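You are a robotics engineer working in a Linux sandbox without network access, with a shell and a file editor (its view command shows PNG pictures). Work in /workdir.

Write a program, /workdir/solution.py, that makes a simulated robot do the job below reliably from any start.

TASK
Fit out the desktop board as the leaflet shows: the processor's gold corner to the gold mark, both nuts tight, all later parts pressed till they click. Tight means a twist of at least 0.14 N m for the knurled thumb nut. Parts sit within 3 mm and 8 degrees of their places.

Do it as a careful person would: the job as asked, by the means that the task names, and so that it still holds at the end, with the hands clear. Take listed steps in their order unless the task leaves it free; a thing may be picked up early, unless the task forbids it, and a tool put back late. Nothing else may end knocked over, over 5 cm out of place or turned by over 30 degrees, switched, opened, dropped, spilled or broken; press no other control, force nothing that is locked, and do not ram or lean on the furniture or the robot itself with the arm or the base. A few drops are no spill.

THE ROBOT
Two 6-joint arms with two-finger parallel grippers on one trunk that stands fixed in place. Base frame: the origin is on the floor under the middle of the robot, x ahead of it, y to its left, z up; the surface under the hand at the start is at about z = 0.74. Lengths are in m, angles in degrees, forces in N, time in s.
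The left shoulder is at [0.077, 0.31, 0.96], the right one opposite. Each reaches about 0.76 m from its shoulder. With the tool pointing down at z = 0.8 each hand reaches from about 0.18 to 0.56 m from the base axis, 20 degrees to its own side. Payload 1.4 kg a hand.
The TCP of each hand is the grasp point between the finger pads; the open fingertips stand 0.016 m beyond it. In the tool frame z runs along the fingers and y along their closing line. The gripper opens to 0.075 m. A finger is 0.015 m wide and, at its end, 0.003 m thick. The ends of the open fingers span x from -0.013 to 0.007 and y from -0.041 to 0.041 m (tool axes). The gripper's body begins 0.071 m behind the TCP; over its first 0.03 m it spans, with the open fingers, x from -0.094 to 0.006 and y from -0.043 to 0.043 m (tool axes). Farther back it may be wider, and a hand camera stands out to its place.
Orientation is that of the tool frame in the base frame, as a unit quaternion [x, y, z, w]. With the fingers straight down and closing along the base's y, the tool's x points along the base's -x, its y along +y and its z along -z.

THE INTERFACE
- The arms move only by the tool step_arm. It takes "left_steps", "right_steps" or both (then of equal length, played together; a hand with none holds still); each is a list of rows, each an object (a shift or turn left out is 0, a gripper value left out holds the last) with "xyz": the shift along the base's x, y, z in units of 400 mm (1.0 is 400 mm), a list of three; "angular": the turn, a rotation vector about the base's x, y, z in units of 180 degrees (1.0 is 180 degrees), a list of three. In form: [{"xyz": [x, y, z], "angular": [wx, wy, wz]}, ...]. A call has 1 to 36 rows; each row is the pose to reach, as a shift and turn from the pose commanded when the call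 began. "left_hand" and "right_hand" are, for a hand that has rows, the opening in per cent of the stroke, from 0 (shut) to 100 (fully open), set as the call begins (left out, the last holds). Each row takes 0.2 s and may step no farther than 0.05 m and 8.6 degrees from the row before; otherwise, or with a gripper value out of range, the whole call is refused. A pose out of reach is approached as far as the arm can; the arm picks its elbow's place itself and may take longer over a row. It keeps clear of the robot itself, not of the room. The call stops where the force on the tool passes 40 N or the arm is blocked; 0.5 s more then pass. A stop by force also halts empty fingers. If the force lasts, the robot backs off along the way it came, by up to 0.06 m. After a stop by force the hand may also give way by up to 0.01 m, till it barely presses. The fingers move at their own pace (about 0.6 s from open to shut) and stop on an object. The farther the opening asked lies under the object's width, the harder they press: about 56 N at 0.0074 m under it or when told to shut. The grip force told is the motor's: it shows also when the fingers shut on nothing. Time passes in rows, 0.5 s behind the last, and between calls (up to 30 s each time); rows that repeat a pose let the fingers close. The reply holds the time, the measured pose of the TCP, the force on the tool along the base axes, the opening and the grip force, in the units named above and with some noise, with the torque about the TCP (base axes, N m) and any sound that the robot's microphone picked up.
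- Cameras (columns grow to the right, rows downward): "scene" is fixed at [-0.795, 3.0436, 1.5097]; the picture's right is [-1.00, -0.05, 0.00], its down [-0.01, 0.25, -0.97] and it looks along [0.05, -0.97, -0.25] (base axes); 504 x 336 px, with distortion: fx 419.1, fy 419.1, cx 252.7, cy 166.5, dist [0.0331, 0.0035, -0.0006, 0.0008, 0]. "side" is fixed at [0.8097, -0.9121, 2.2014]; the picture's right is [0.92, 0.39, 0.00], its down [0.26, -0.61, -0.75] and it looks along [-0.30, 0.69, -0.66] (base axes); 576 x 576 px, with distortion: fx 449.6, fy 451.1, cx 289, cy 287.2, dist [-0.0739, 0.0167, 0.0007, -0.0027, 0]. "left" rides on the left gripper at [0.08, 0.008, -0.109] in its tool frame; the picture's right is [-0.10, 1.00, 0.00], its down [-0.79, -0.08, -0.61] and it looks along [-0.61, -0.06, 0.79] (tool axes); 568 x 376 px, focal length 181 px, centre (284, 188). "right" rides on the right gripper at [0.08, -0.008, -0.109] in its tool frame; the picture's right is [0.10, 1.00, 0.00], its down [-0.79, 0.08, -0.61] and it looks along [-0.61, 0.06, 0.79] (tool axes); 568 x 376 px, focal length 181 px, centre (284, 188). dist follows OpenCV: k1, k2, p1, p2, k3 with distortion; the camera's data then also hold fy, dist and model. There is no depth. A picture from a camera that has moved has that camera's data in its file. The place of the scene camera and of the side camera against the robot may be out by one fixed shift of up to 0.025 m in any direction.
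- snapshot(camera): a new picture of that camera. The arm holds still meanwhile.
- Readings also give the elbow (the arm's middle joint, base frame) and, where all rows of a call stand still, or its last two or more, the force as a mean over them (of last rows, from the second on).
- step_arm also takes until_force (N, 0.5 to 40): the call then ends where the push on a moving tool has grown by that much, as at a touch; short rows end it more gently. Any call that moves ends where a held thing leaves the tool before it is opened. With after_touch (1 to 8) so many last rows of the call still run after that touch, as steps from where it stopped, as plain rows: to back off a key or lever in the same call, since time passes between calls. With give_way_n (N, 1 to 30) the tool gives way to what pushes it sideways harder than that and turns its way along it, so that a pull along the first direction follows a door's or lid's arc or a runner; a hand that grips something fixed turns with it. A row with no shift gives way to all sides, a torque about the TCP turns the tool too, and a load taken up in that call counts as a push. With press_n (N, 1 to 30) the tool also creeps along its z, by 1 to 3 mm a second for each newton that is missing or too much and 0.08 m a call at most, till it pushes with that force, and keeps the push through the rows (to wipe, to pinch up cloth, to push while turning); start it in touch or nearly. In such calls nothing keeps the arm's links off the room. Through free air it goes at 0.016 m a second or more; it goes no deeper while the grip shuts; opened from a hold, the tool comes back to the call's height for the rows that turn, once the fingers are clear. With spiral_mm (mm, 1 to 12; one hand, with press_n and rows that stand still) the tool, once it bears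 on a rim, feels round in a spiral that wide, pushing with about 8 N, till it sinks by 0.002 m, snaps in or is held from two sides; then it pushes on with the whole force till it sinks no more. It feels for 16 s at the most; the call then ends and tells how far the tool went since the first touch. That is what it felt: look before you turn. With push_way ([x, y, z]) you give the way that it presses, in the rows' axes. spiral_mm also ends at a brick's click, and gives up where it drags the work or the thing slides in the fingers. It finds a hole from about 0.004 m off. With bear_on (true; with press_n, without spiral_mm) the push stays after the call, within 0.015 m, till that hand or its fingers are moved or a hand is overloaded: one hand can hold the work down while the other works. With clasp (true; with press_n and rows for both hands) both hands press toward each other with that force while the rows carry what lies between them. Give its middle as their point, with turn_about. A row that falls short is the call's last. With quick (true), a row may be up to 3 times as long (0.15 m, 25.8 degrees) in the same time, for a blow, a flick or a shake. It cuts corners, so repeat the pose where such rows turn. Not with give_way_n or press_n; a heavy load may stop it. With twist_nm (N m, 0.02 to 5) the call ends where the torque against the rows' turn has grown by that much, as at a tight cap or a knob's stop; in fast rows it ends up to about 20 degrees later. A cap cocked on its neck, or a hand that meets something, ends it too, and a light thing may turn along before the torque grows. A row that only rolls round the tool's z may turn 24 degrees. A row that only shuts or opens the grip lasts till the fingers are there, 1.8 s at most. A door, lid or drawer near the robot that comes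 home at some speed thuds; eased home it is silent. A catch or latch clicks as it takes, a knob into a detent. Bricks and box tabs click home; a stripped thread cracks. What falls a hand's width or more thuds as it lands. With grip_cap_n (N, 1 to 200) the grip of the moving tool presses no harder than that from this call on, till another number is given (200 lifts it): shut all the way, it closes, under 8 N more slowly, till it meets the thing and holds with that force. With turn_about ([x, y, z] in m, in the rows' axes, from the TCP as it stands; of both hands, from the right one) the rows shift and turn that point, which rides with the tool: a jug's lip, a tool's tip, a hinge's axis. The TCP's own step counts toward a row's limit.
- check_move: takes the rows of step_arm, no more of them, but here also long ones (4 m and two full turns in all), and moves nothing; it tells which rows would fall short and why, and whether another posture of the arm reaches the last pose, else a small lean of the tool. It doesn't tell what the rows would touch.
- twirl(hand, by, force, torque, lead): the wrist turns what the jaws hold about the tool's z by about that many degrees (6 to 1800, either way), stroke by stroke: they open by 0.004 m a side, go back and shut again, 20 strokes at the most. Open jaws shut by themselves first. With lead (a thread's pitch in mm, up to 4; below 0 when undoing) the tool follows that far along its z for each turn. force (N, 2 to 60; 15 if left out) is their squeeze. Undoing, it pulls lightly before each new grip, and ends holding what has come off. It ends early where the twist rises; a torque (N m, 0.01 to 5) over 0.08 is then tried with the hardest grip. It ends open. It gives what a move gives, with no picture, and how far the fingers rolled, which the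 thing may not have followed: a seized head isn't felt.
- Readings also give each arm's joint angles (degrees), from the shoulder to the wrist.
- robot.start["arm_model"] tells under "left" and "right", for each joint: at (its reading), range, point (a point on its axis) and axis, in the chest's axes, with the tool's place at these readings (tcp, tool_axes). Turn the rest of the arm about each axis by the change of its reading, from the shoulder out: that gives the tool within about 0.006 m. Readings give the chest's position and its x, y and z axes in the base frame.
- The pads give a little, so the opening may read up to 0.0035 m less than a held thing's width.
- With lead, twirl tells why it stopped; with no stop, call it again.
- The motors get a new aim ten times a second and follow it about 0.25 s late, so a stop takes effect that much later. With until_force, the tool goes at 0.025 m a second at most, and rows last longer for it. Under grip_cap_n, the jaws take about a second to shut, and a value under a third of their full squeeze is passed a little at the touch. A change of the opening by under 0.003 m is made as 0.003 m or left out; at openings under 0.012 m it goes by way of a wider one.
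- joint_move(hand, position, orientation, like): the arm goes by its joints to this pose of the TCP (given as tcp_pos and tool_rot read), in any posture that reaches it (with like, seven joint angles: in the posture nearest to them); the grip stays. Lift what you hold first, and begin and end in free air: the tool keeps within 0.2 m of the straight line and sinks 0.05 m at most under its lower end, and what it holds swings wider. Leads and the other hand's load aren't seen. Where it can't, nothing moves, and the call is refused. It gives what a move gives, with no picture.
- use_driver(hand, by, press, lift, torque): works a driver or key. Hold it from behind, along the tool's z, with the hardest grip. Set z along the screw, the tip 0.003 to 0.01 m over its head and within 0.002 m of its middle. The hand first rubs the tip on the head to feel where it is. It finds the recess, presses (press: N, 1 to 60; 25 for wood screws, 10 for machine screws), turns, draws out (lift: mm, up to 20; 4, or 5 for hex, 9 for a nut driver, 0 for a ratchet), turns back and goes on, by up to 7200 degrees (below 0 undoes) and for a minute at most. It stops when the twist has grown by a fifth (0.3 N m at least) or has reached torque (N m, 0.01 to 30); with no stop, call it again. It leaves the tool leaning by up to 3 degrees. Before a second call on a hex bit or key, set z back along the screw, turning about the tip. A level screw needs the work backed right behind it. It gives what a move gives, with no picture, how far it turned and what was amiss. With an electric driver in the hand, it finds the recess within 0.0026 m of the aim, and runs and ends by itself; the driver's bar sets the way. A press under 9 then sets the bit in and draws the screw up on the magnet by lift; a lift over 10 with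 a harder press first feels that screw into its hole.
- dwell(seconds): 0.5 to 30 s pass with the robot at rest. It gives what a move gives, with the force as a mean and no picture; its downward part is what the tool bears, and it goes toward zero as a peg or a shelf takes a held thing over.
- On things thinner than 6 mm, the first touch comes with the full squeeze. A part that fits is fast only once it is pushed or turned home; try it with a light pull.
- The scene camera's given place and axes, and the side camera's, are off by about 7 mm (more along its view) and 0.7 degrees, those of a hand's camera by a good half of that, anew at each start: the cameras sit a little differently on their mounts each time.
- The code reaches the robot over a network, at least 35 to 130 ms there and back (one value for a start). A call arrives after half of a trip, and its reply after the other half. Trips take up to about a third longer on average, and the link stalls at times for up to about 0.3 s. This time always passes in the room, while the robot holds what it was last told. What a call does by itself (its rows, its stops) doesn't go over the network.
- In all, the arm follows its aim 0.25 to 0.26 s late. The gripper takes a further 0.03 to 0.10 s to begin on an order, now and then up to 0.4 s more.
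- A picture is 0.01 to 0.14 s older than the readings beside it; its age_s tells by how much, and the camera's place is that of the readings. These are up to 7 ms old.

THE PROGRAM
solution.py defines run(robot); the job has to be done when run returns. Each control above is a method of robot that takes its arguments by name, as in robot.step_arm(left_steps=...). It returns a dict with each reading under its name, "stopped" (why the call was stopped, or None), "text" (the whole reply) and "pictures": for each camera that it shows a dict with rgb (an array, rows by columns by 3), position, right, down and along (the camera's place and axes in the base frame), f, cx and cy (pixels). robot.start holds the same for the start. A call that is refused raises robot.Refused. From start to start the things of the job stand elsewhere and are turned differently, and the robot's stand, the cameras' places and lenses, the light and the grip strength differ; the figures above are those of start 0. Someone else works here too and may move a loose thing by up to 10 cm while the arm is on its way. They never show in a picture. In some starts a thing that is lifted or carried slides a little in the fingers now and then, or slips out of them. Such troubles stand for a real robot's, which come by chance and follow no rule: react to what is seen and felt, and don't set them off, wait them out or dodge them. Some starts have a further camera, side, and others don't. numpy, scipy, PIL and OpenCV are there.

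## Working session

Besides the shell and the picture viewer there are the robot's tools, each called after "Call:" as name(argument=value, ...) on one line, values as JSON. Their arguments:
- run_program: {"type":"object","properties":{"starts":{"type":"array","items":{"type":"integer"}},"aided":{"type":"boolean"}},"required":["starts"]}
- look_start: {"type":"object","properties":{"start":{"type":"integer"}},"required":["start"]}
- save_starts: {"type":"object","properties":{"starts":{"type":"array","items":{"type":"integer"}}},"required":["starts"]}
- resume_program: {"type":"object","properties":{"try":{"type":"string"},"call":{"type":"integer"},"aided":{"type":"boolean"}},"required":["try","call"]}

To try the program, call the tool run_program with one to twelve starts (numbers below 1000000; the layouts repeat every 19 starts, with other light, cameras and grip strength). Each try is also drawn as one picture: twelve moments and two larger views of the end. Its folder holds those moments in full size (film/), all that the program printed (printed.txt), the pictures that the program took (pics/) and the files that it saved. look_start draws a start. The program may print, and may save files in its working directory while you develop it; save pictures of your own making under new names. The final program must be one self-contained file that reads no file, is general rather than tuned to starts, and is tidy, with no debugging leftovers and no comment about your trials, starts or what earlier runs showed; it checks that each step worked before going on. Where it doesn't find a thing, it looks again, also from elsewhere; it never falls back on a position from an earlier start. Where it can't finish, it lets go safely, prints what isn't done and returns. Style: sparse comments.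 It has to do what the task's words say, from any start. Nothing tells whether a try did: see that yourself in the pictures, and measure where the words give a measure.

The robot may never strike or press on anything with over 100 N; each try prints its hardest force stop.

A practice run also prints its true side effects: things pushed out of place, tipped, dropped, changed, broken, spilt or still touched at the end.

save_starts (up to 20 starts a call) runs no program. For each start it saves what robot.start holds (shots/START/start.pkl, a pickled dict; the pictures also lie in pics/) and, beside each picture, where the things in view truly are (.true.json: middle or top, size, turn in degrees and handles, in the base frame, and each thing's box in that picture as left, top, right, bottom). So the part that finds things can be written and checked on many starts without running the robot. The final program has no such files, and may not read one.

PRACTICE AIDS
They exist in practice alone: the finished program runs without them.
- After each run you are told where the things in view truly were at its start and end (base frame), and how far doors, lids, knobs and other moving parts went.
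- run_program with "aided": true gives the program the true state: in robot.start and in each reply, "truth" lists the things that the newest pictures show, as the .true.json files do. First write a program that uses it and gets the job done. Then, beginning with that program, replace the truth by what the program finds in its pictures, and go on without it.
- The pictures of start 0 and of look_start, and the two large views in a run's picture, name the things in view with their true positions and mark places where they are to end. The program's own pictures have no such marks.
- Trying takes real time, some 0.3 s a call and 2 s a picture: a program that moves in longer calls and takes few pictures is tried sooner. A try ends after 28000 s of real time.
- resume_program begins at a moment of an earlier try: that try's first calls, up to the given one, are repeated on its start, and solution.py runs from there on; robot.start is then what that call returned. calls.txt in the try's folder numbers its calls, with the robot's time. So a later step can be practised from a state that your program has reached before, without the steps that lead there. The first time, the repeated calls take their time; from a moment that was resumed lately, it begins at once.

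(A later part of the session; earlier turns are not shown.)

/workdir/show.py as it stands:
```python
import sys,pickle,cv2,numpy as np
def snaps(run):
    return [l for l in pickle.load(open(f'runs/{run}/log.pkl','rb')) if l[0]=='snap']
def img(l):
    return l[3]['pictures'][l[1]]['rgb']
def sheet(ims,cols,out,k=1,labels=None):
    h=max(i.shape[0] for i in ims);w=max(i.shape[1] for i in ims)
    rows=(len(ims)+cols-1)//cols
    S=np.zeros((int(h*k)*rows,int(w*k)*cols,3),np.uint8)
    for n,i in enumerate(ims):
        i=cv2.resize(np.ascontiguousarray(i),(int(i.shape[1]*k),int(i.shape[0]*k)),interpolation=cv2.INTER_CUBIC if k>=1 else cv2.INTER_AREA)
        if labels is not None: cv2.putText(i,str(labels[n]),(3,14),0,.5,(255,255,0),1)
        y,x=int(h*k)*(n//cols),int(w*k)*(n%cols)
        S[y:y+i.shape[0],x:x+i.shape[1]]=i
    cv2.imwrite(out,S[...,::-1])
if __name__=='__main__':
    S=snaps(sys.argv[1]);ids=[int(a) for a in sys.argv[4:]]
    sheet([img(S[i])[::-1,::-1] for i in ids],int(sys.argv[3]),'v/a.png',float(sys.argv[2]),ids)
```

```bash
cd /workdir; cat src/e_calib.py src/f_arm.py src/g_terrain.py src/z_dev.py
```

```text
# ---------------------------------------------------------------- calibration of the arms

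def carry(offset):
    """Maps a step about one point to the same motion about a point offset from it."""
    A = np.broadcast_to(np.eye(6), offset.shape[:-1] + (6, 6)).copy()
    A[..., :3, 3:] = np.cross(offset[..., None, :], np.eye(3))
    return A


class Calibration:
    """Joint errors, camera mounts and the board's pose, fitted to all sightings so far.

    A joint's error is an offset plus terms in its load, its backlash and its angle."""

    JOINT_MEAN = DEG * np.ravel([[-0.12, 0.8, -0.5, -0.23, 0, -0.38], [0, 0.02, 0.18, 0.23, -0.08, 0],
                                 [-0.07, -0.06, -0.01, 0.04, -0.06, 0.02], [0.52, -0.02, 0.1, 0.26, -0.75, -0.11],
                                 [-1.08, -0.72, 0.22, -0.29, 0.36, 0], [1.84, 1.33, 0.26, 0.09, 0.87, -0.07]])
    JOINT_SD = DEG * np.ravel([[1.5, 0.4, 0.6, 2.2, 1.6, 2.2], [0.01, 0.02, 0.03, 0.12, 0.3, 1], [0.05] * 6,
                               [0.15] * 6, [0.25] * 6, [0.3] * 6])
    MOUNT_SD = np.r_[0.003, 0.003, 0.007, np.full(3, 0.3 * DEG)]
    BOARD_SD = np.r_[0.1, 0.1, 0.003, 0.05 * DEG, 0.05 * DEG, 8 * DEG]
    JITTER = DEG * np.array([0.1, 0.03, 0.04, 0.1, 0.1, 0.07])
    SIZE = len(JOINT_SD) + 6

    def __init__(self, mounts):
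        self.nominal = dict(mounts, board=pose(p=(0.55, -0.05, BOARD_Z)))
        self.precision = np.diag(np.r_[np.tile(np.r_[self.JOINT_SD, self.MOUNT_SD], 2), self.BOARD_SD] ** -2)
        self.x = self.prior = np.r_[np.tile(np.r_[self.JOINT_MEAN, np.zeros(6)], 2), np.zeros(6)]
        self.covariance = np.linalg.inv(self.precision)
        self.sightings = {side: [] for side in SIDE}
        self.fingers = {side: [] for side in SIDE}

    def columns(self, side):
        start = self.SIZE * (side == 'right')
        return slice(start, start + self.SIZE - 6), slice(start + self.SIZE - 6, start + self.SIZE)

    @staticmethod
    def terms(side, q, lag):
        swing = q - (0, 0.7, 0, 0.3, 0, 0)
        waves = np.sin(swing), 1 - np.cos(swing), np.sin(2 * swing) - 2 * np.sin(swing)
        return np.hstack([np.diag(t) for t in (np.ones(6), weight_torque(side, q), lag, *waves)])

    @property
    def board(self):
        return moved(self.nominal['board'], self.x[-6:])

    def mount(self, side):
        return self.nominal[side] @ moved(np.eye(4), self.x[self.columns(side)[1]])

    def true_angles(self, side, q, lag=np.zeros(6)):
        return q + self.terms(side, q, lag) @ self.x[self.columns(side)[0]]

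    def read_angles(self, side, q, lag=np.zeros(6)):
        read = q
        for _ in range(3):
            read = read + q - self.true_angles(side, read, lag)
        return read

    def camera_model(self, side, q, terms):
        """Cameras, and how the board's apparent pose depends on the unknowns and on the joints."""
        joints, mount = self.columns(side)
        tools, origins, axes = chain(side, q + terms @ self.x[joints])
        cameras, centre = tools @ self.mount(side), self.board[:3, 3]
        by_joint = np.concatenate([np.cross(axes, centre - origins), axes], 2).transpose(0, 2, 1)
        axes = np.zeros((len(q), 6, 6))
        axes[:, :3, :3] = axes[:, 3:, 3:] = cameras[:, :3, :3]
        J = np.zeros((len(q), 6, len(self.x)))
        J[..., joints], J[..., mount] = by_joint @ terms, carry(centre - cameras[:, :3, 3]) @ axes
        J[..., -6:] = -np.eye(6)
        return cameras, J, (by_joint * self.JITTER ** 2) @ by_joint.transpose(0, 2, 1)

    def predict(self, view):
        """Places the view's camera, and tells how uncertain the board's pose is in it."""
        terms = self.terms(view.side, view.q, view.lag)
        cameras, J, jitter = self.camera_model(view.side, view.q[None], terms[None])
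        view.camera, view.tool = cameras[0], cameras[0] @ inv(self.mount(view.side))
        return J[0] @ self.covariance @ J[0].T + jitter[0] + spread(0.2, 0.02)

    def add_board(self, view, fit):
        noise = np.linalg.inv(fit.information + np.linalg.inv(spread(30, 20))) + spread(0.15, 0.03)
        self.sightings[view.side].append((view.q, self.terms(view.side, view.q, view.lag), inv(view.camera) @ fit.T, noise))

    def add_fingers(self, side, seen, information):
        self.fingers[side].append((seen, information))

    def solve(self, rounds=2):
        for _ in range(rounds):
            H, g = self.precision.copy(), self.precision @ (self.x - self.prior)
            for side in SIDE:
                if self.sightings[side]:
                    q, terms, seen, noise = [np.array(a) for a in zip(*self.sightings[side])]
                    cameras, J, jitter = self.camera_model(side, q, terms)
                    boards, board = cameras @ seen, self.board
                    r = np.c_[boards[:, :3, 3] - board[:3, 3], rotvec(boards[:, :3, :3] @ board[:3, :3].T)]
                    W = np.linalg.inv(noise + jitter)
                    if len(r) > 5:
                        W /= 1 + np.einsum('ni,nij,nj->n', r, W, r)[:, None, None] / 20
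                    H += np.einsum('nia,nib->ab', J, W @ J)
                    g += np.einsum('nia,nij,nj->a', J, W, r)
                mount, columns = self.mount(side), self.columns(side)[1]
                J = carry(-mount[:3, 3]) @ np.kron(np.eye(2), mount[:3, :3])
                for seen, W in self.fingers[side]:
                    H[columns, columns] += J.T @ W @ J
                    g[columns] += J.T @ W @ difference(mount @ seen, np.eye(4))
            self.covariance = np.linalg.inv(H)
            self.x = self.x - self.covariance @ g


def ground_map(view, z, corner, size, pitch):
    """The picture as seen from above on the level z, with x along the rows and y down the columns."""
    x, y = np.meshgrid(*[c + np.arange(n) * pitch for c, n in zip(corner, size)])
    points = np.stack([x, y, np.full_like(x, z)], -1)
    pixels = project(view.camera, points)
    seen = ((points - view.camera[:3, 3]) @ view.camera[:3, 2] > 0.01) & (pixels > 0).all(-1)
    seen &= (pixels < (WIDTH - 1, HEIGHT - 1)).all(-1) & (sample(view.blocked, pixels) == 0)
    return sample(view.crop((0, 0, WIDTH, HEIGHT)), pixels), seen


def search_board(view):
    """Rough poses of the board in a picture, the likeliest first."""
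    pitch, corner, half = 0.003, np.array([0.25, -0.42]), 50
    image, seen = ground_map(view, BOARD_Z, corner, (210, 250), pitch)
    image[~seen] = np.median(image[seen], 0)
    found = []
    for yaw, size in itertools.product(np.arange(-15, 16, 5) * DEG, (0.9, 1.0, 1.1)):
        above = pose(np.diag([1., -1, -1]), (0, 0, pitch * FOCAL / size))
        frame = (WIDTH // 2 - half, HEIGHT // 2 - half, WIDTH // 2 + half, HEIGHT // 2 + half)
        colours, face, _, _ = render([(BOARD, pose(rz(yaw)))], above, frame)
        colours[0] = MAT
        score = cv2.matchTemplate(blur(image, 1.2), blur(shrink(colours[face], 2)[::-1], 1.2), cv2.TM_CCOEFF_NORMED)
        _, best, _, at = cv2.minMaxLoc(score)
        centre, eye = np.r_[corner + (np.add(at, half) - 0.5) * pitch, BOARD_Z], view.camera[:3, 3]
        found.append((best, pose(rz(yaw), eye + (centre - eye) / size)))
    return [T for _, T in sorted(found, key=lambda f: -f[0])]


# ---------------------------------------------------------------- driving the arms

FORWARD = DEG * np.array([0.3, 1.4, 0.8, 0.95, 1.0, 0.85])
BACKWARD = -DEG * np.array([0.35, 1.6, 1.0, 0.9, 0.85, 0.8])
STIFFNESS = np.array([66, 66, 66, 30, 9, 9.])


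def read_pose(reply, side):
    return pose(Rotation.from_quat(reply[side + '_tool_rot']).as_matrix(), reply[side + '_tcp_pos'])


def nominal_mount(side):
    s = SIDE[side]
    axes = [[-0.0976 * s, -0.78687, -0.60936], [0.99523, -0.0769 * s, -0.0601 * s], [0.00043 * s, -0.61231, 0.79062]]
    return pose(Rotation.from_matrix(axes).as_matrix(), (0.08, 0.008 * s, -0.109))


def read_angles(reply, side):
    """The joint readings, sharpened by the finer reading of the tool's position."""
    a, s = np.array(reply[side + '_joint angles']) * DEG, SIDE[side]
    q = np.array([-s * a[0], a[1], a[3] - np.pi / 2, a[4], s * (a[5] - np.pi / 2), -s * a[6]])
    J = jacobian(side, q)[:3]
    return q + J.T @ np.linalg.solve(J @ J.T + 0.01 * np.eye(3), reply[side + '_tcp_pos'] - told_pose(side, q)[:3, 3])


class Arm:
    """One arm in the terms of its own readings: what it was told, and where it has got to."""

    BACKLASH = 0.15 * DEG

    def __init__(self, robot, side):
        self.robot, self.side = robot, side
        self.q = self.aim = read_angles(robot.start, side)
        self.lag = np.zeros(6)
        self.take(robot.start)

    def take(self, reply, path=()):
        """Takes the readings. Which way each gear last turned is reckoned from the aims on the way."""
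        q, last = read_angles(reply, self.side), self.q
        for aim in list(path) + [None]:
            now = q if aim is None else np.clip(last, aim - FORWARD, aim - BACKWARD)
            if aim is None and len(path):
                now = np.where(abs(now - last) < 0.7 * DEG, np.where((now - last) * self.lag < 0, last, now), now)
            self.lag, last = np.clip(self.lag + (now - last) / self.BACKLASH, -1, 1), now
        self.q, self.reply = q, reply
        self.opening, self.force = reply[self.side + '_grip_width'], np.array(reply[self.side + '_ft_force'])

    def ramp(self, start, goal, pace=1.0):
        """Joint angles from start to goal in steps that one row allows."""
        ends = fk(self.side, np.linspace(start, goal, 9))
        length = norm(np.diff(ends[:, :3, 3], axis=0)).max() / 0.042
        angle = norm(rotvec(ends[1:, :3, :3] @ ends[:-1, :3, :3].transpose(0, 2, 1))).max() / (7.5 * DEG)
        rows = max(1, int(np.ceil(8 * max(length, angle, abs(goal - start).max() / (8 * 9 * DEG)) / pace)))
        return list(np.linspace(start, goal, rows + 1)[1:])

    def play(self, path, opening=None, **options):
        for first in range(0, len(path), 36):
            part = np.array(path[first:first + 36])
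            base = told_pose(self.side, self.aim)
            steps = [difference(T, base) for T in told_pose(self.side, part)]
            call = {self.side + '_steps': [{'xyz': list(s[:3] / 0.4), 'angular': list(s[3:] / np.pi)} for s in steps]}
            if opening is not None:
                call[self.side + '_hand'] = float(np.clip(opening / 0.075 * 100, 0, 100))
            reply = self.robot.step_arm(**call, **options)
            self.aim = part[-1]
            self.take(reply, part)
        return reply

    def picture(self):
        shot = self.robot.snapshot(camera=self.side)['pictures'][self.side]
        return View(self.side, shot['rgb'], self.q, self.lag, self.opening)



# ---------------------------------------------------------------- room for the hands

class Terrain:
    """The height of everything on the table, and how far points are from it."""

    CORNER, PITCH, SHAPE = np.array([0.08, -0.8]), 0.0015, (620, 1040)
    RADII = np.array([0, 1.5, 3, 4.5, 7.5, 12, 18, 27]) * MM

    def __init__(self, things, level=TABLE_Z):
        height = np.full(self.SHAPE, level, np.float32)
        bodies = [apply(T, s.corners) for model, T in things for s in model.solids if s.hard]
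        for corners in sorted(bodies, key=lambda c: c[:, 2].max()):
            if corners[:, 2].max() > level:
                outline = cv2.convexHull(np.round((corners[:, 1::-1] - self.CORNER[::-1]) / self.PITCH * 16).astype(np.int32))
                cv2.fillConvexPoly(height, outline, float(corners[:, 2].max()), shift=4)
        levels = [height]
        for step in np.round(np.diff(self.RADII) / self.PITCH).astype(int):
            levels.append(cv2.dilate(levels[-1], cv2.getStructuringElement(cv2.MORPH_ELLIPSE, (2 * step + 1,) * 2)))
        self.levels = np.stack(levels, -1)
        self.reach = np.r_[0, (self.RADII[1:] + self.RADII[:-1]) / 2].astype(np.float32)

    def heights(self, points):
        cells = np.clip(np.round((points[..., :2] - self.CORNER) / self.PITCH).astype(int), 0, np.subtract(self.SHAPE, 1))
        return self.levels[cells[..., 0], cells[..., 1]]

    def distance(self, points, floor=None):
        """Negative within things. Whatever is no higher than floor is left out."""
        heights = self.heights(points)
        above = points[..., 2:].astype(np.float32) - heights
        if floor is not None:
            above[heights <= floor] = 1
        beside = np.hypot(self.reach, np.maximum(above, 0)).min(-1)
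        return np.where(above[..., 0] < 0, above[..., 0], np.minimum(beside, self.RADII[-1]))

    def clearance(self, poses, points, floor=None):
        """The least distance of balls, given as x, y, z and radius, at each of the poses."""
        return (self.distance(apply(poses, points[:, :3]), floor) - points[:, 3]).min(-1)


def finger_points(opening):
    z, back, inner, outer = np.array(FINGER)[::-1].T
    points = []
    for level in (14.6, 11, 7, 2, -4, -12, -21, -31, -42, -54):
        rear = np.interp(level, z, back)
        for x in np.linspace(rear, 5.5, 3 + int(-rear / 22)):
            for y in (np.interp(level, z, inner), np.interp(level, z, outer))[level < 7:]:
                points += [(x, s * (opening / MM / 2 + y), level, 0) for s in (1, -1)]
    return np.array(points) * MM


def body_points(opening):
    """The gripper's body, the camera with its bracket, and the wrist."""
    reach = opening / MM / 2 + 26
    points = [(x, y, -71, 0) for x in np.linspace(-94, 6, 6) for y in np.linspace(-43, 43, 5)]
    points += [(x, y, z, 0) for x in (-78, -50, -22, 6) for y in (-reach, reach) for z in (-62, -76)]
    points += [(x, y, -101, 0) for x in (-94, -44, 6) for y in (-44, 0, 44)]
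    points += [(87, 0, -118, 19), (62, 0, -133, 10), (35, 0, -149, 10), (8, 0, -160, 14)]
    points += [(-44 + 24 * np.cos(a), 24 * np.sin(a), z, 16) for a in np.arange(6) * np.pi / 3 for z in (-125, -165, -200)]
    return np.array(points) * MM


def hand_points(opening):
    return np.vstack([finger_points(opening), body_points(opening)])

import pickle, time, os
np.set_printoptions(precision=2, suppress=True, linewidth=170)
LOG = []
class Spy:
    def __init__(s, robot, n=0): s._r, s.start, s.Refused, s.n = robot, robot.start, robot.Refused, n
    def __getattr__(s, name):
        def call(**kw):
            s.n += 1
            r = getattr(s._r, name)(**kw)
            LOG.append((s.n, name, {k: v for k, v in kw.items() if 'steps' not in k}, {k: v for k, v in r.items() if k != 'pictures'}))
            return r
        return call
    def __reduce__(s): return (int, (s.n,))
def extra(r):
    return ' | '.join(l for l in r['text'].split('\n') if not re.match(r'(t:|chest|(left|right)[_ ](tcp_pos|tool_rot|ft_|grip_w|finger_f|joint|elbow|mean))', l))
def plain(o): return {k: v for k, v in o.__dict__.items()}
import sys,types
def _register():
    m=sys.modules['sol']=types.ModuleType('sol');m.__dict__.update(globals())
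    for c in list(globals().values()):
        if isinstance(c,type) and c.__module__==__name__: c.__module__='sol'
        if isinstance(c,types.FunctionType) and c.__module__==__name__: c.__module__='sol'
def dump(o,name): _register();pickle.dump(o,open(name,'wb'))
def undump(name): _register();return pickle.load(open(name,'rb'))
def mmdeg(d): return np.r_[d[:3]*1e3,d[3:]/DEG]
```

```bash
cd /workdir; cat src/h_find.py src/i_kinds.py src/j_scene.py
```

```text
# ---------------------------------------------------------------- finding things

def tones(rgb):
    """Brightness and two colour differences, all logarithmic."""
    return np.log(np.asarray(rgb, np.float32) + 12) @ np.float32([[1 / 3, 1, 0], [1 / 3, -1, -1], [1 / 3, 0, 1]])


def likeness(seen, colour, light=0.3, gloss=0.25):
    """The log-likelihood of tones for a surface of this colour."""
    tone = tones(colour)
    chroma = norm(tone[1:])
    sd = np.array([light, 0.05 + gloss * chroma, 0.05 + 0.05 * chroma])
    whiten = (rx(np.arctan2(tone[2], tone[1])) / sd).astype(np.float32)
    miss = (seen - tone) @ whiten
    return -0.5 * np.einsum('...i,...i', miss, miss) - np.float32(np.log(sd / (0.3, 0.08, 0.06)).sum())


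def outline_mask(camera, bodies, margin=0):
    """The pixels that convex bodies cover, each given by its corners."""
    mask = np.zeros((HEIGHT, WIDTH), np.uint8)
    for corners in bodies:
        if ((corners - camera[:3, 3]) @ camera[:3, 2]).max() > 0.004:
            cv2.fillConvexPoly(mask, cv2.convexHull(np.round(project(camera, corners) * 4).astype(np.int32)), 1, shift=2)
    return cv2.dilate(mask, np.ones((2 * margin + 1,) * 2))


def bodies_of(things):
    return [apply(T, corners) for model, T in things for corners in model.hulls]


def balance(view, cast, board):
    """Sets the view's gain so that the mat, the pads and the table have their usual colours."""
    v, u = np.mgrid[2:HEIGHT:5, 2:WIDTH:5].reshape(2, -1)
    sight = rays(view.camera, np.c_[u, v].astype(float))
    ground = view.camera[:3, 3] + sight * ((TABLE_Z - view.camera[2, 3]) / np.minimum(sight[:, 2], -1e-6))[:, None]
    ground = abs(apply(inv(board), ground)[:, :2])
    usable = (ground < (0.21, 0.4)).all(1) & (ground > 0.135).any(1) & (view.blocked[v, u] == 0)
    pixels, gain = view.pixels[v[usable], u[usable]].astype(np.float32), cast
    for gloss in (0.3, 0.2, 0.15) if len(pixels) else ():
        fits = np.array([likeness(tones(pixels / gain), colour, 0.4, gloss) for colour in GROUNDS[:3]])
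        ratios = (pixels / GROUNDS[fits.argmax(0)])[fits.max(0) > -3]
        if len(ratios) > 150:
            light = ratios.mean(1, keepdims=True)
            gain = np.median(ratios / light, 0) * np.percentile(light, 60)
    view.gain = np.float32(gain)


class Votes:
    """For the pixels of a window, how much more they look like a colour than like the ground."""

    def __init__(self, view, frame, hidden):
        self.view, self.frame = view, frame
        self.seen = tones(view.crop(frame))
        self.open = (hidden[frame[1]:frame[3], frame[0]:frame[2]] == 0).astype(np.float32)
        self.grounds = np.array([likeness(self.seen, colour * 0.9, 0.3, 0.17) for colour in GROUNDS])
        self.ground = np.maximum(self.grounds.max(0), -6)

    def of(self, colour):
        light = np.interp(np.mean(colour), (50, 170), (0.55, 0.3))
        return np.clip((likeness(self.seen, np.multiply(colour, 0.88), light) - self.ground) / 2.5, -1, 1) * self.open


class Skin:
    """Points spread over a model's outside, with the area, direction and colour of each."""

    def __init__(self, model):
        size = model.high - model.low
        pitch = np.sqrt((size * np.roll(size, 1)).sum() / 130)
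        frame = (WIDTH // 2 - 16, HEIGHT // 2 - 16, WIDTH // 2 + 16, HEIGHT // 2 + 16)
        pixels = np.stack(np.meshgrid(np.arange(frame[0], frame[2]), np.arange(frame[1], frame[3])), -1).astype(float)
        points, normals, colours = [], [], []
        for R in [np.eye(3), rx(np.pi)] + [turn(axis, s * np.pi / 2) for axis in (0, 1) for s in (1, -1)]:
            camera = pose(R @ rz(0.4), model.middle - R[:, 2] * (pitch * FOCAL + size @ abs(R[:, 2]) / 2))
            _, face, near, _ = render([(model, np.eye(4))], camera, frame, 1)
            points.append(camera[:3, 3] + rays(camera, pixels[face > 0]) / near[face > 0][:, None])
            normals.append(np.tile(-R[:, 2] * pitch ** 2, (len(points[-1]), 1)))
            colours.append(model.colours[face[face > 0] - 1])
        self.points, self.normals = np.vstack(points), np.vstack(normals)
        self.palette, self.shades = np.unique(np.vstack(colours), axis=0, return_inverse=True)
        self.shades = self.shades.ravel()
        self.main = self.palette[np.bincount(self.shades, np.exp(self.normals[:, 2] / pitch ** 2)).argmax()]


class Match:
    """Rates poses of one model near a place by the colours in a few views."""

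    def __init__(self, skin, views, place, radius, hidden):
        self.skin, self.sheets = skin, []
        for view in views:
            frame = window(view.camera, place + radius * np.array(list(itertools.product((-1, 1), (-1, 1), (-0.4, 0.6)))), 2)
            if min(frame[2] - frame[0], frame[3] - frame[1]) > 4:
                votes = Votes(view, frame, hidden(view))
                sheets = [blur(votes.of(colour), 0.6) for colour in skin.palette] + [votes.open]
                self.sheets.append((view.camera, frame, np.pad(sheets, ((0, 0), (1, 1), (1, 1))), sharpness(view, place)))

    def rate(self, poses, scale=1.0):
        """The area that agrees less the area that doesn't, and the whole area in sight."""
        middle = self.skin.points.mean(0)
        points = middle + scale * (self.skin.points - middle)
        score, area, weight = np.zeros(len(poses)), np.zeros(len(poses)), 1e-9
        for camera, frame, sheets, worth in self.sheets:
            M = (inv(camera) @ poses).astype(np.float32)
            local = M[:, :3, :3] @ np.float32(points.T) + M[:, :3, 3:]
            depth = np.maximum(local[:, 2], 0.004)
            u, v = [np.clip(local[:, k] / depth * FOCAL + np.float32(CENTRE[k] - frame[k] + 1.5), 0,
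                            sheets.shape[2 - k] - 1).astype(np.int32) for k in (0, 1)]
            eye = apply(inv(M), np.zeros((1, 3)))[:, 0] - middle
            facing = np.maximum(np.float32(eye / norm(eye)[:, None]) @ np.float32(self.skin.normals.T), 0) * scale ** 2
            score += worth * (facing * sheets[self.skin.shades, v, u]).sum(1)
            area += worth * (facing * sheets[-1, v, u]).sum(1)
            weight += worth
        return score / weight, area / weight

    def climb(self, poses, step, angle):
        """Moves each pose over the table to where it rates best."""
        steps = np.vstack([np.zeros(4), np.eye(4), -np.eye(4)])
        for size in (1, 1, 1, 0.5, 0.5, 0.25):
            tries = pose(rz(steps[:, 3] * angle * size) @ poses[:, None, :3, :3], 0 * X)
            centres = apply(poses, self.skin.points.mean(0, keepdims=True)) + steps[:, :3] * (1, 1, 0) * step * size
            tries[..., :3, 3] = centres - tries[..., :3, :3] @ self.skin.points.mean(0)
            score = self.rate(tries.reshape(-1, 4, 4))[0].reshape(len(poses), -1)
            poses = tries[np.arange(len(poses)), score.argmax(1)]
        return poses, score.max(1)


def sharpness(view, points):
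    """Pixels to the square millimetre of ground."""
    sight = points - view.camera[:3, 3]
    depth = sight @ view.camera[:3, 2]
    return np.where(depth > 0.02, np.maximum(-sight[..., 2], 0) * (FOCAL * MM) ** 2 / np.maximum(depth, 0.02) ** 3, 0) * (
        depth / norm(sight)) ** 2


def clearest(views, place, radius, hidden, most):
    """The views that show a place best."""
    probes = place + radius * np.array(list(itertools.product((-0.7, 0, 0.7), (-0.7, 0, 0.7), (0,))))
    worth = np.array([(sharpness(v, probes) * in_sight(v, probes, hidden(v))).mean() for v in views])
    return [views[k] for k in np.argsort(-worth)[:most] if worth[k] > 0.1 * worth.max()]


def in_sight(view, points, hidden):
    u, v = np.moveaxis(np.round(project(view.camera, points)).astype(int), -1, 0)
    inside = (u > 1) & (u < WIDTH - 2) & (v > 1) & (v < HEIGHT - 2) & ((points - view.camera[:3, 3]) @ view.camera[:3, 2] > 0.01)
    return inside & (hidden[np.where(inside, v, 0), np.where(inside, u, 0)] == 0)


class Chart:
    """Pictures laid flat on a level, for a top view of the table."""

    PITCH, SHAPE = 2 * Terrain.PITCH, (Terrain.SHAPE[0] // 2, Terrain.SHAPE[1] // 2)

    def __init__(self, views, level, hidden):
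        cells = np.stack(np.indices(self.SHAPE), -1)
        self.points = np.dstack([Terrain.CORNER + cells * self.PITCH, np.full(self.SHAPE, level)]).astype(np.float32)
        self.views, self.pixels = views, [project(v.camera, self.points).astype(np.float32) for v in views]
        self.worth = [np.float32(sharpness(v, self.points) * in_sight(v, self.points, hidden(v))) for v in views]
        self.seen = np.max(self.worth, 0)

    def blend(self, images, masks=None):
        total, weight = 0, 1e-3
        for k, (image, pixels, worth) in enumerate(zip(images, self.pixels, self.worth)):
            worth = worth if masks is None else worth * (sample(masks[k], pixels) == 0)
            total, weight = total + worth * sample(image, pixels), weight + worth
        return total / weight


def morph(mask, operation, size):
    return cv2.morphologyEx(mask.astype(np.uint8), operation, np.ones((int(size / Chart.PITCH) | 1,) * 2)) > 0


# ---------------------------------------------------------------- the leaflet

RESTS = {'up': np.eye(3), 'front': ry(-np.pi / 2), 'back': ry(np.pi / 2), 'left': rx(-np.pi / 2), 'right': rx(np.pi / 2),
         'down': rx(np.pi)}


HOMES = {'memory stick': (0, (-75.5, 33.8, 6), (-75.5, 80.3, 6)), 'video card': (0, (144.5, 0, 6)), 'clock cell': (0, (76, -79, 5)),
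         'processor': (1, (-36, 67, 13)), 'socket frame': (1, (-29, -60, 13)), 'stick drive': (1, (43, 51.5, 13)),
         'drive heat sink': (1, (47, -59, 13))}


class Kind:
    """A kind of part. turns: how often it fits in a full turn. entry: its height over the seat at the first touch.

    Its rests are named after the side that lies below, the usual ones before the bar."""

    def __init__(self, name, solids, seats, turns, entry, rests):
        self.name, self.model, self.turns, self.entry = name, Model(solids), turns, entry * MM
        self.seats = [pose(p=np.array(seat) * MM) for seat in seats]
        self.skin, self.radius = Skin(self.model), norm(self.model.high - self.model.middle)
        self.rests = {name: RESTS[name] for name in rests.replace('|', '').split()}
        self.usual = rests.split('|')[0].split()

    def lying(self, rest, yaw, at):
        """Poses on a rest, with the part's middle over the given points and its lowest corner on their level."""
        R = self.rests[rest]
        drop = ((self.model.corners - self.model.middle) @ R[2]).min()
        R = rz(yaw) @ R
        return pose(R, at - drop * Z - R @ self.model.middle)


def leaflet():
    return [
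        [Kind('processor', processor(), [(*SOCKET, 3)], 1, 2.7, 'up |')],
        [Kind('socket frame', socket_frame(), [(*SOCKET, 0)], 2, 5.7, 'up |')],
        [Kind('cooler', cooler(), [(*SOCKET, 10)], 2, 17.5, 'up | front')],
        [Kind('thumb nut', nut(), [(*at, 17) for at in STUDS], 0, 14.5, 'up | front down')],
        [Kind('fan', fan(), [(*SOCKET, 40)], 4, 3.5, 'up | down')],
        [Kind('square heat sink', square_sink(), [(62, 38, 1.5)], 4, 2.5, 'up | front down'),
         Kind('long heat sink', long_sink(), [(-109, 18, 1), (-109, -48, 1)], 2, 2.5, 'front | up down')],
        [Kind('clock cell', cell(), [(18, 50, 1)], 2, 7.5, 'up | front'),
         Kind('stick drive', drive(), [(14, -20, 2)], 1, 7, 'up |')],
        [Kind('drive heat sink', drive_sink(), [(14, -20, 5.5)], 2, 3.5, 'up | front')],
        [Kind('memory stick', memory(), [(-42, 86, 1.5), (-42, 106, 1.5)], 1, 4.5, 'up | left right')],
        [Kind('security module', security(), [(104, 66, 1.2)], 2, 5, 'front | up left down'),
         Kind('buzzer', buzzer(), [(104, 102, 1)], 0, 3.3, 'front | up down'),
         Kind('start button', start_button(), [(62, 98, 1.2)], 2, 5, 'front | up left down'),
         Kind('wireless module', wireless(), [(58, -14, 1.2)], 2, 5, 'front | up left')],
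        [Kind('network card', network_card(), [(54, -70, 1.2)], 1, 5, 'front | back up')],
        [Kind('video card', video_card(), [(108, -50, 1.2)], 1, 5, 'up | front back')]]


class Part:
    """One part: its pose, if known, and how well that is known."""

    def __init__(self, kind):
        self.kind, self.model = kind, kind.model
        self.T, self.covariance, self.state = None, None, 'loose'

    @property
    def middle(self):
        return apply(self.T, self.model.middle)


# ---------------------------------------------------------------- what lies where

class Scene:
    def __init__(self, board, kinds, views):
        self.board, self.views = board, list(views)
        self.parts = [Part(kind) for kind in kinds for _ in kind.seats]
        self.pads, self.walls, self.area = [], [], None
        self.find_ground()
        self.floor = Terrain([(BOARD, board)] + self.pads)

    def things(self, but=()):
        return [(p.model, p.T) for p in self.parts if p.T is not None and p.state != 'held' and p not in but]

    def backdrop(self, view):
        """The pixels that show the hand, the board or what is beyond the table."""
        if view.backdrop is None:
            view.backdrop = view.blocked | outline_mask(view.camera, bodies_of([(BOARD, self.board)] + view.hand + self.walls), 1)
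            if self.area is not None:
                view.backdrop |= 1 - outline_mask(view.camera, self.area)
        return view.backdrop

    def hider(self, but=()):
        bodies, masks = bodies_of(self.things(but)), {}

        def hidden(view):
            if view not in masks:
                masks[view] = self.backdrop(view) | outline_mask(view.camera, bodies, 1)
            return masks[view]
        return hidden

    def find_ground(self):
        """Finds the mat, the two pads on it and the leaflet behind it."""
        chart = Chart(self.views, TABLE_Z + 0.003, self.backdrop)
        votes = [Votes(v, (0, 0, WIDTH, HEIGHT), v.blocked) for v in self.views]
        mat, pink = [chart.blend([np.float32((w.grounds.argmax(0) == k) & (w.ground > -4)) for w in votes]) for k in range(2)]
        wood = chart.blend([np.float32(w.seen[..., 1] - w.seen[..., 2] > 0.22) * (w.seen[..., 2] < -0.1) for w in votes])
        local = apply(inv(self.board), chart.points.reshape(-1, 3)).reshape(chart.points.shape)[..., :2]
        on_mat = morph(mat > 0.6, cv2.MORPH_OPEN, 0.008) & (abs(local) < (0.3, 0.5)).all(-1)
        low, high = np.percentile(local[on_mat], (0.3, 99.7), axis=0)
        self.mat = low, high
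        inside = ((local > low - 0.012) & (local < high + 0.012)).all(-1)
        for model, s in ((RACK, 1), (PAD, -1)):
            self.pads.append(self.find_pad(model, chart, np.where(inside & (local[..., 1] * s > 0), pink, 0) - mat - wood))
        behind = (local[..., 0] > high[0] - 0.03) & (abs(local[..., 1]) < 0.3) & (chart.seen > 0)
        leaflet = chart.points[morph((wood + mat < 0.4) & behind, cv2.MORPH_OPEN, 0.09)][:, :2]
        if len(leaflet):
            outline = cv2.approxPolyDP(cv2.convexHull(leaflet / MM), 3, True)[:, 0]
            self.walls.append((Model([prism(outline, 2, (0, 300), WHITE)]), pose(p=TABLE_Z * Z)))
        low, high = low - (0.022, 0.045), high + (0.16, 0.01)
        self.on_table = ((local > low) & (local < high)).all(-1)
        xs, ys = np.linspace(low[0], high[0], 12), np.linspace(low[1], high[1], 20)
        self.area = [apply(self.board, np.array(list(itertools.product(xs[i:i + 2], ys[j:j + 2], (-0.014, 0.002)))))
                     for i in range(len(xs) - 1) for j in range(len(ys) - 1)]
        for view in self.views:
            view.backdrop = None

    def find_pad(self, model, chart, votes):
        found = []
        for yaw in np.arctan2(self.board[1, 0], self.board[0, 0]) + np.arange(-12, 12.1, 1) * DEG:
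            kernel = np.zeros((141, 141), np.float32)
            corners = (model.corners[:4] @ rz(yaw).T)[:, 1::-1] / chart.PITCH + 70
            cv2.fillConvexPoly(kernel, np.round(corners * 16).astype(np.int32), 1, shift=4)
            _, best, _, at = cv2.minMaxLoc(cv2.filter2D(np.float32(votes - 0.2), -1, kernel) + 0.2 * kernel.sum())
            found.append((best, pose(rz(yaw), np.r_[chart.points[at[::-1]][:2], TABLE_Z])))
        T = max(found, key=lambda f: f[0])[1]
        views = clearest(self.views, T[:3, 3], 0.1, self.backdrop, 3)
        covariance = spread(np.array([4, 4, 0.5]), np.array([0.05, 0.05, 1.5]))
        return model, Fit(model, T, covariance, views, lambda v: v.hand, rounds=(2, 1, 1)).T

    def level(self, places):
        return self.floor.heights(places)[..., 0]

    def search(self, part, views, place, reach, hidden, rests=None):
        """The likeliest pose of a part within reach of a place, with its score and the share of it that agrees."""
        kind = part.kind
        views = clearest(views, place, kind.radius, hidden, 3)
        match = Match(kind.skin, views, place, 1.5 * kind.radius + reach, hidden)
        step = max(0.004, kind.radius / 5)
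        offsets = np.arange(-int(reach / step), int(reach / step) + 1) * step
        at = place + np.array(list(itertools.product(offsets, offsets, [0])))
        at[:, 2] = np.minimum(self.level(at), TABLE_Z + 0.005)
        starts, odds = [], []
        for rest in rests or kind.rests:
            turns = kind.turns if rest in ('up', 'down') else 1
            yaws = np.arange(0, 2 * np.pi / turns - 0.01, np.pi / 8) if turns else np.zeros(1)
            poses = kind.lying(rest, yaws[:, None], at)
            score = match.rate(poses.reshape(-1, 4, 4))[0].reshape(len(yaws), -1)
            best = np.argsort(-score.max(1))[:6]
            starts.append(poses[best, score.argmax(1)[best]])
            odds += [1 if rest in kind.usual else 0.8] * len(best)
        poses, score = match.climb(np.vstack(starts), step / 2, np.pi / 16)
        T = poses[(score * odds).argmax()]
        (score,), (area,) = match.rate(T[None])
        (wider,), (wide_area,) = match.rate(T[None], 1.4)
        spill = max(0, wider - score + 0.2 * (wide_area - area))
        return T, score - spill, (score - spill) / (area + 0.05 * kind.radius ** 2)

    def check_homes(self):
        """Takes the parts that come on the pads to be there, where the pictures bear that out."""
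        for name, (pad, *homes) in HOMES.items():
            for part, home in zip([p for p in self.parts if p.kind.name == name], homes):
                T = self.pads[pad][1] @ pose(p=np.array(home) * MM)
                place, hidden = apply(T, part.model.middle), self.hider()
                match = Match(part.kind.skin, clearest(self.views, place, part.kind.radius, hidden, 3), place,
                              1.5 * part.kind.radius + 0.01, hidden)
                (T,), (score,) = match.climb(T[None], 0.0015, 1 * DEG)
                part.found = [(round(score * 1e6), round(score / match.rate(T[None])[1][0], 2))]
                if score > 0.1 * match.rate(T[None])[1][0]:
                    part.T = T

    def find(self, parts, views):
        """Looks for parts all over the table, the big ones first."""
        for part in parts:
            part.T = None
        hidden = self.hider()
        chart = Chart(views, TABLE_Z + 0.011, hidden)
        votes = [Votes(v, (0, 0, WIDTH, HEIGHT), hidden(v)) for v in views]
        for part in sorted(parts, key=lambda p: -p.kind.radius):
            kind, hidden = part.kind, self.hider()
            size = np.sort(kind.model.high - kind.model.low)[1]
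            likely = blur(np.maximum(chart.blend([w.of(kind.skin.main) for w in votes], [hidden(v) for v in views]), -0.3),
                          0.25 * size / chart.PITCH) * self.on_table
            found = []
            for _ in range(5):
                _, peak, _, at = cv2.minMaxLoc(likely)
                if peak > 0.1:
                    found.append(self.search(part, views, chart.points[at[::-1]].astype(float), 0.006 + 0.3 * kind.radius, hidden))
                    cv2.circle(likely, at, int((0.008 + 0.7 * kind.radius) / chart.PITCH), -1, -1)
            part.found = [(round(f[1] * 1e6), round(f[2], 2)) for f in found]
            found = [f for f in found if f[2] > 0.25]
            if found:
                part.T = max(found, key=lambda f: f[1] * f[2])[0]
```

```bash
cd /workdir; cat xlib.py x5.py tools/base.py t46.py
```

```text
E_POS=np.array([.3,1.4,.8,.95,1.0,.85])*DEG;E_NEG=-np.array([.35,1.6,1.0,.9,.85,.8])*DEG
KP=np.array([66,66,66,30,9,9.]);MID=(E_POS+E_NEG)/2
class Lab:
    def __init__(s,robot):
        s.robot=robot;s.arms={k:Arm(robot,k) for k in SIDE};s.cal=Calibration({k:nominal_mount(k) for k in SIDE});s.V=[];s.held={k:None for k in SIDE};s.seated=[]
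    def tool(s,a): return fk(a.side,s.cal.true_angles(a.side,a.q,a.lag))
    def Q(s,a,T,lag=np.zeros(6)):
        q,room=ik(a.side,T);assert room.min()>0,('reach',room);return s.cal.read_angles(a.side,q,lag)
    def say(s,a):
        t=extra(a.reply)
        t=' | '.join(x for x in t.split(' | ') if 'allow a turn' not in x)
        if t: print('   !!',s.robot.n,t)
    def go(s,a,T,pace=1,**kw):
        q=s.Q(a,T);d=q-a.q;q=q+np.where(d>.3*DEG,E_POS,np.where(d<-.3*DEG,E_NEG,0));a.play(a.ramp(a.aim,q,pace)+[q],**kw);s.say(a)
    def line(s,a,T,step=.006,**kw):
        T0=s.tool(a);d=difference(T,T0);n=max(2,int(max(norm(d[:3])/step,norm(d[3:])/(3*DEG))))
        qs=[a.q]+[s.Q(a,moved(T0,d*(k+1)/n))+(a.q-s.Q(a,T0))*(1-(k+1)/n) for k in range(n)];path=[];e=a.aim-a.q
        for p,q in zip(qs,qs[1:]):
            w=np.clip(abs(q-p)/(.05*DEG),0,1);e=e+w*(np.where(q>p,E_POS,E_NEG)-e)*.8;path.append(q+e)
        a.play(path+path[-1:],**kw);s.say(a)
    def look(s,a,add=True,tag='',board=True):
        cal=s.cal;v=a.picture();v.n=s.robot.n;cov=cal.predict(v);sd=np.sqrt(np.diag(cov));mt=cal.mount(a.side)
        mask=lambda th:cv2.dilate((render(th,cal.mount(a.side),(0,0,WIDTH,HEIGHT),1)[3]>=0).astype(np.uint8),np.ones((5,5)))
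        if not s.held[a.side] and v.opening>.02 and len(cal.fingers[a.side])<6:
            v.blocked[232:]=1;cam=v.camera;v.camera=mt;f=Fit(fingers(v.opening),np.eye(4),spread(8,.8),[v],rounds=(1,1) if cal.fingers[a.side] else (3,2,1,1))
            if f.share>.6: cal.add_fingers(a.side,inv(mt)@f.T,np.linalg.inv(np.linalg.inv(f.information+np.linalg.inv(spread(30,5)))+spread(.2,.2)));cal.solve();cov=cal.predict(v)
            else: v.camera=cam
        v.blocked=mask([(palm(v.opening),np.eye(4))]);v.hand=[(fingers(v.opening),v.tool)]
        v.board=cal.board;v.fit=None
        if board:
            oth=v.hand+([(s.held[a.side][0],v.tool@s.held[a.side][1])] if s.held[a.side] else [])+[(m,cal.board@T) for m,T in s.seated]
            if not cal.sightings[v.side]:
                cand=search_board(v)[:2]+[cal.board];f=max([Fit(BOARD,cal.board,cov,[v],oth,rounds=(3,2,2,1,1),start=T) for T in cand],key=lambda f:f.share)
            else: f=Fit(BOARD,cal.board,cov*(4 if add else 30),[v],oth,rounds=(2,1,1) if sd[:3].max()>.002 or not add else (1,1))
            (print if not tag or f.share<.55 else lambda *a:0)(s.robot.n,tag,'d',mmdeg(difference(f.T,cal.board)),'share %.2f n %d'%(f.share,f.count))
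            if f.share>.5:
                v.fit=f;rel=inv(f.T)@v.camera
                if add: cal.add_board(v,f);cal.solve(3)
                v.camera=cal.board@rel;v.tool=v.camera@inv(cal.mount(a.side));v.hand=[(v.hand[0][0],v.tool)];v.board=cal.board
        s.V.append(dict(plain(v),blocked=None,hand=None,fit=None,tag=tag,held=s.held[a.side] and s.held[a.side][1]));return v
    def inhand(s,a,v,sd=(1.5,2),rounds=(1,1)):
        m,G=s.held[a.side];A=np.kron(np.eye(2),v.tool[:3,:3]);cov=A@spread(np.array([1,.3,1])*sd[0],np.array([.3,1,.3])*sd[1])@A.T
        f=Fit(m,v.tool@G,cov,[v],v.hand+[(BOARD,v.board)]+[(k,v.board@T) for k,T in s.seated],rounds=rounds)
        G2=inv(v.tool)@f.T;v.note='inhand %s sh %.2f'%(mmdeg(difference(G2,G)),f.share);s.held[a.side]=(m,G2);return f.T
    def drive(s,a,path,**kw):
        full=[];last=a.aim
        for q in path: full+=a.ramp(last,q);last=q
        a.play(full,**kw);s.say(a)
    def hover(s,a,qg,up,which=np.ones(6,bool),sg=np.array([1,1,1,-1,1,1]),amount=np.array([1,2.5,2,2,1.5,1.5])*DEG):
        """run-up to qg with joint 2 held back by up; returns the miss"""
        if not hasattr(a,'e'): a.e=np.where(sg>0,E_POS,E_NEG)
        g=qg-np.array([0,up,0,0,0,0]);back=np.where(sg>0,E_NEG,E_POS)
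        if not which[2]: amount=amount*[1,0,1,1,1,1]
        rest=a.q+MID*0;p0=np.where(which,g-sg*amount+back,rest);p1=np.where(which,g-sg*amount+a.e,rest);p2=np.where(which,g+a.e,rest)
        s.drive(a,[p0,p0]+list(np.linspace(p1,p2,6))+[p2]);miss=g-a.q;a.e=a.e+.5*np.where(which,miss,0);return miss
    def lateral(s,a,qg,point):
        J=jacobian(a.side,qg,point);d=J@(a.q-qg);return d-J[:,1]*d[2]/J[2,1]
    def approach(s,a,T,point,up=.012,tol=.0005,tries=5,qg=None):
        qg=s.Q(a,T,np.array([1,1,1,-1,1,1])) if qg is None else qg;J=jacobian(a.side,qg,point);up=up/abs(J[2,1]);which=np.ones(6,bool);goal=qg.copy();out=[]
        for k in range(tries):
            s.hover(a,goal,up,which);d=s.lateral(a,qg,point);out.append(mmdeg(d)[:2].round(1).tolist())
            if norm(d[:2])<tol: break
            A=(J-np.outer(J[:,1],J[2]/J[2,1]))[:2,3:5];dq=-np.linalg.solve(A,d[:2]);which=np.zeros(6,bool);which[3:5]=norm(A.T)*abs(dq)>tol*.6
            goal=a.q.copy();goal[3:5]+=dq
        print('    approach',out,'rot',(d[3:]/DEG).round(1),'height %.1f'%((J@(a.q-qg))[2]*1e3));return qg
    def descend(s,a,qg,over=0,step=.3*DEG):
        q=a.q.copy();e=E_POS[1];path=[]
        for x in np.r_[np.arange(q[1],qg[1]+over,step),qg[1]+over]: p=q.copy();p[1]=x+e;path.append(p)
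        s.drive(a,path+path[-1:])
    def push(s,a,q,F,point,rows=4,M=(0,0,0),**kw):
        J=jacobian(a.side,q,point);e=J.T@np.r_[F,M]/KP;s.drive(a,list(np.linspace(a.aim,q+e,rows+1)[1:])+[q+e]*2,**kw)
    def survey(s,a):
        k=-SIDE[a.side]
        s.go(a,pose(pointing(15*k*DEG,30*DEG),(.44,-.12*k-.02*(k<0),.95)));s.look(a)
        for y,t,r,p in((45,10,-50,(.46,-.10,.90)),(10,45,20,(.58,-.12,.89)),(30,15,80,(.45,-.13,.91)),(70,35,0,(.47,-.02,.88)),(20,-5,-20,(.42,-.12,.87))):
            s.go(a,pose(pointing(y*k*DEG,t*DEG,r*k*DEG),(p[0],p[1]*k-.04*(k<0),p[2])));s.look(a)
    def grip(s,a,o,**kw): a.play([a.aim]*4,opening=o,**kw);s.say(a);print('    grip',a.opening,a.reply[a.side+'_finger_force'])
def save(L,name='state'): V=L.V;L.V=[];dump(L,name+'.pkl');L.V=V;dump((V,LOG),'log.pkl');print('saved',name,L.robot.n)
def resume(robot,path):
    L=undump(path);L.robot=Spy(robot,L.robot)
    for a in L.arms.values(): a.robot=L.robot
    return L
PARK={s:ik(s,pose(pointing(35*SIDE[s]*DEG),(.27,.45*SIDE[s],.98)))[0] for s in SIDE}
def viewpoint(L,a,terrain,target,distance):
    radial=np.arctan2(*(target-shoulder(a.side))[1::-1]);mt=L.cal.mount(a.side)
    yaw,tilt,off,far=[g.ravel() for g in np.meshgrid(np.arange(-30,31,15)*DEG,np.arange(-20,56,5)*DEG,np.arange(5,36,5)*DEG,[1,1.15,1.3,1.5])]
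    R=pointing(radial+yaw,tilt);sight=np.einsum('nij,nj->ni',R,np.c_[-np.sin(off),0*off,np.cos(off)])
    T=pose(R,target-sight*(distance*far)[:,None]-R@mt[:3,3]);q,room=ik(a.side,T)
    cost=(1+sight[:,2])*3+(far-1)*2+((off-15*DEG)/(20*DEG))**2*.4+abs(yaw)*.1
    ok=np.flatnonzero(room>5*DEG);ok=ok[np.argsort(cost[ok])][:400];ok=ok[terrain.clearance(T[ok],hand_points(.075))>.007]
    return T[ok[0]]
def run(robot):
    robot=Spy(robot);L=Lab(robot);cal=L.cal;PL=[]
    for a in L.arms.values():
        def play(path,opening=None,a=a,f=a.play,**kw):
            q0,a0=a.q,a.aim;r=f(path,opening,**kw);PL.append((a.side,q0,a0,np.array(path),a.q,a.force));return r
        a.play=play
    try:
        a=L.arms['left'];a.play(a.ramp(a.aim,PARK['left']))
        for side in('right','left'):
            a=L.arms[side];k=-SIDE[side]
            L.go(a,pose(pointing(15*k*DEG,25*DEG),(.44,-.05-.09*k,.95)));L.look(a,tag='first');b=cal.board[:3,3]
            for y,t,r,p in((45,10,-50,(-.07,-.07,.90)),(10,45,20,(.05,-.09,.90)),(30,15,80,(-.08,-.10,.91)),(60,35,0,(-.06,0,.89))):
                T=pose(pointing(y*k*DEG,t*DEG,r*k*DEG),(b[0]+p[0],b[1]+p[1]*k,p[2]))
                while ik(side,T)[1]<5*DEG: T=shifted(T,.03*(shoulder(side)-T[:3,3])*[1,1,0])
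                L.go(a,T);L.look(a,tag='cal')
            ter=Terrain([(Model([box((170,400),600,(0,300),WHITE)]),cal.board)],.84)
            for x,y in((-.17,.10),(-.16,.33),(.10,.37),(.12,.2)):
                L.go(a,viewpoint(L,a,ter,apply(cal.board,np.array([x,-y*k,-.01])),.24));L.look(a,tag='area')
            a.play(a.ramp(a.aim,PARK[side]))
        print('board',cal.board[:3,3]*1e3,rotvec(cal.board[:3,:3])/DEG)
    finally:
        for a in L.arms.values(): del a.play
        save(L);pickle.dump(PL,open('plays.pkl','wb'))
import sys,os,glob,pickle,time
os.chdir('/workdir');sys.path.insert(0,'/workdir')
for _f in sorted(glob.glob('src/[a-y]_*.py')): exec(compile(open(_f).read(),_f,'exec'))
from show import snaps,img,sheet
np.set_printoptions(precision=2,suppress=True,linewidth=170)
def gam(im,g=.6): return (255*np.clip(im/255,0,1)**g).astype(np.uint8)
def load8():
    ids,C=pickle.load(open('poses8.pkl','rb'));S=snaps('004_start8');return [img(S[i]) for i in ids],C
def outline(im,things,C,frame,k=5,g=.6,col=(255,255,0)):
    u0,v0,u1,v1=frame
    o=cv2.resize(gam(im[v0:v1,u0:u1],g),None,fx=k,fy=k,interpolation=cv2.INTER_CUBIC)
    if things:
        c,f,n,ow=render(things,C,frame,k);c=c[f]
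        e=np.zeros(f.shape,bool);e[1:]|=abs(c[1:]-c[:-1]).max(2)>3;e[:,1:]|=abs(c[:,1:]-c[:,:-1]).max(2)>3
        o[e]=(o[e]*.45+np.array(col)*.55).astype(np.uint8)
    return o[::-1,::-1]
sys.modules['sol']=sys.modules['__main__']
def mmdeg(d): return np.r_[d[:3]*1e3,d[3:]/DEG]
def data(s):
    cal,V=pickle.load(open('data/s%d.pkl'%s,'rb'))
    for v in V:
        v.blocked=outline_mask(v.camera,bodies_of([(palm(v.opening),v.tool)]),3);v.hand=[(fingers(v.opening),v.tool)];v.backdrop=None
        balance(v,np.ones(3),cal.board)
    return cal,V
def mosaic(cal,V,x,y,z,pitch=.001,power=6):
    g=np.stack(np.meshgrid(np.arange(x[1],x[0],-pitch),np.arange(y[1],y[0],-pitch),indexing='ij'),-1);p=apply(cal.board,np.c_[g.reshape(-1,2),np.full(g[...,0].size,z)]).reshape(g.shape[:2]+(3,));tot=0;wt=1e-9
    for v in V:
        px=project(v.camera,p);d=p-v.camera[:3,3];ok=(d@v.camera[:3,2]>.01)&(px>0).all(-1)&(px<(567,375)).all(-1)&(sample(v.blocked|outline_mask(v.camera,bodies_of(v.hand),2),px)==0)
        w=(ok*(-d[...,2]/norm(d)**2/5)**power)[...,None];tot=tot+w*sample(v.pixels/v.gain,px);wt=wt+w
    return np.clip(tot/wt,0,255).astype(np.uint8)
import json
def truth(s):
    th={}
    for f in glob.glob(f'shots/{s}/pics/*.true.json'):
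        for t in json.load(open(f))['things']: th[(t['name'],tuple(t['centre']))]=t
    return list(th.values())
exec(open('tools/base.py').read())
kinds=[k for st in leaflet() for k in st];out=[]
def draw(sc,cal,V,pitch=.001):
    x,y=(-.26,.28),(-.5,.44);m=mosaic(cal,V,x,y,-.006,pitch,3);m=gam(m,.8)
    def px(c): l=apply(inv(cal.board),c);return np.int32(np.c_[y[1]-l[:,1],x[1]-l[:,0]]/pitch*4)
    for md,T in sc.pads+sc.walls:
        for c in md.hulls: cv2.polylines(m,[cv2.convexHull(px(apply(T,c)))],True,(0,255,255),1,shift=2)
    for p in sc.parts:
        if p.T is not None:
            for c in p.model.hulls[:4]: cv2.polylines(m,[cv2.convexHull(px(apply(p.T,c)))],True,(255,255,0),1,shift=2)
            cv2.putText(m,p.kind.name[:4]+''.join(n[0] for n,R in p.kind.rests.items() if R[2]@p.T[2,:3]>.8).upper(),tuple(px(p.middle[None])[0]//4+(10,-10)),0,.45,(255,255,255),1)
    return m
for s in map(int,sys.argv[1:]):
    cal,V=data(s);t=time.time();sc=Scene(cal.board,kinds,V);t1=time.time();sc.check_homes();sc.find([p for p in sc.parts if p.T is None],V)
    print(s,'t %.1f %.1f'%(t1-t,time.time()-t1),np.r_[sc.mat]*1e3,' '.join(p.kind.name[:4]+'/'.join('%d:%.2f'%f for f in sorted(p.found)[::-1][:2]) for p in sc.parts))
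    out.append(draw(sc,cal,V))
while len(out)%2: out.append(out[0]*0)
cv2.imwrite('v/a.png',np.vstack([np.hstack(out[i:i+2]) for i in range(0,len(out),2)])[...,::-1])
```

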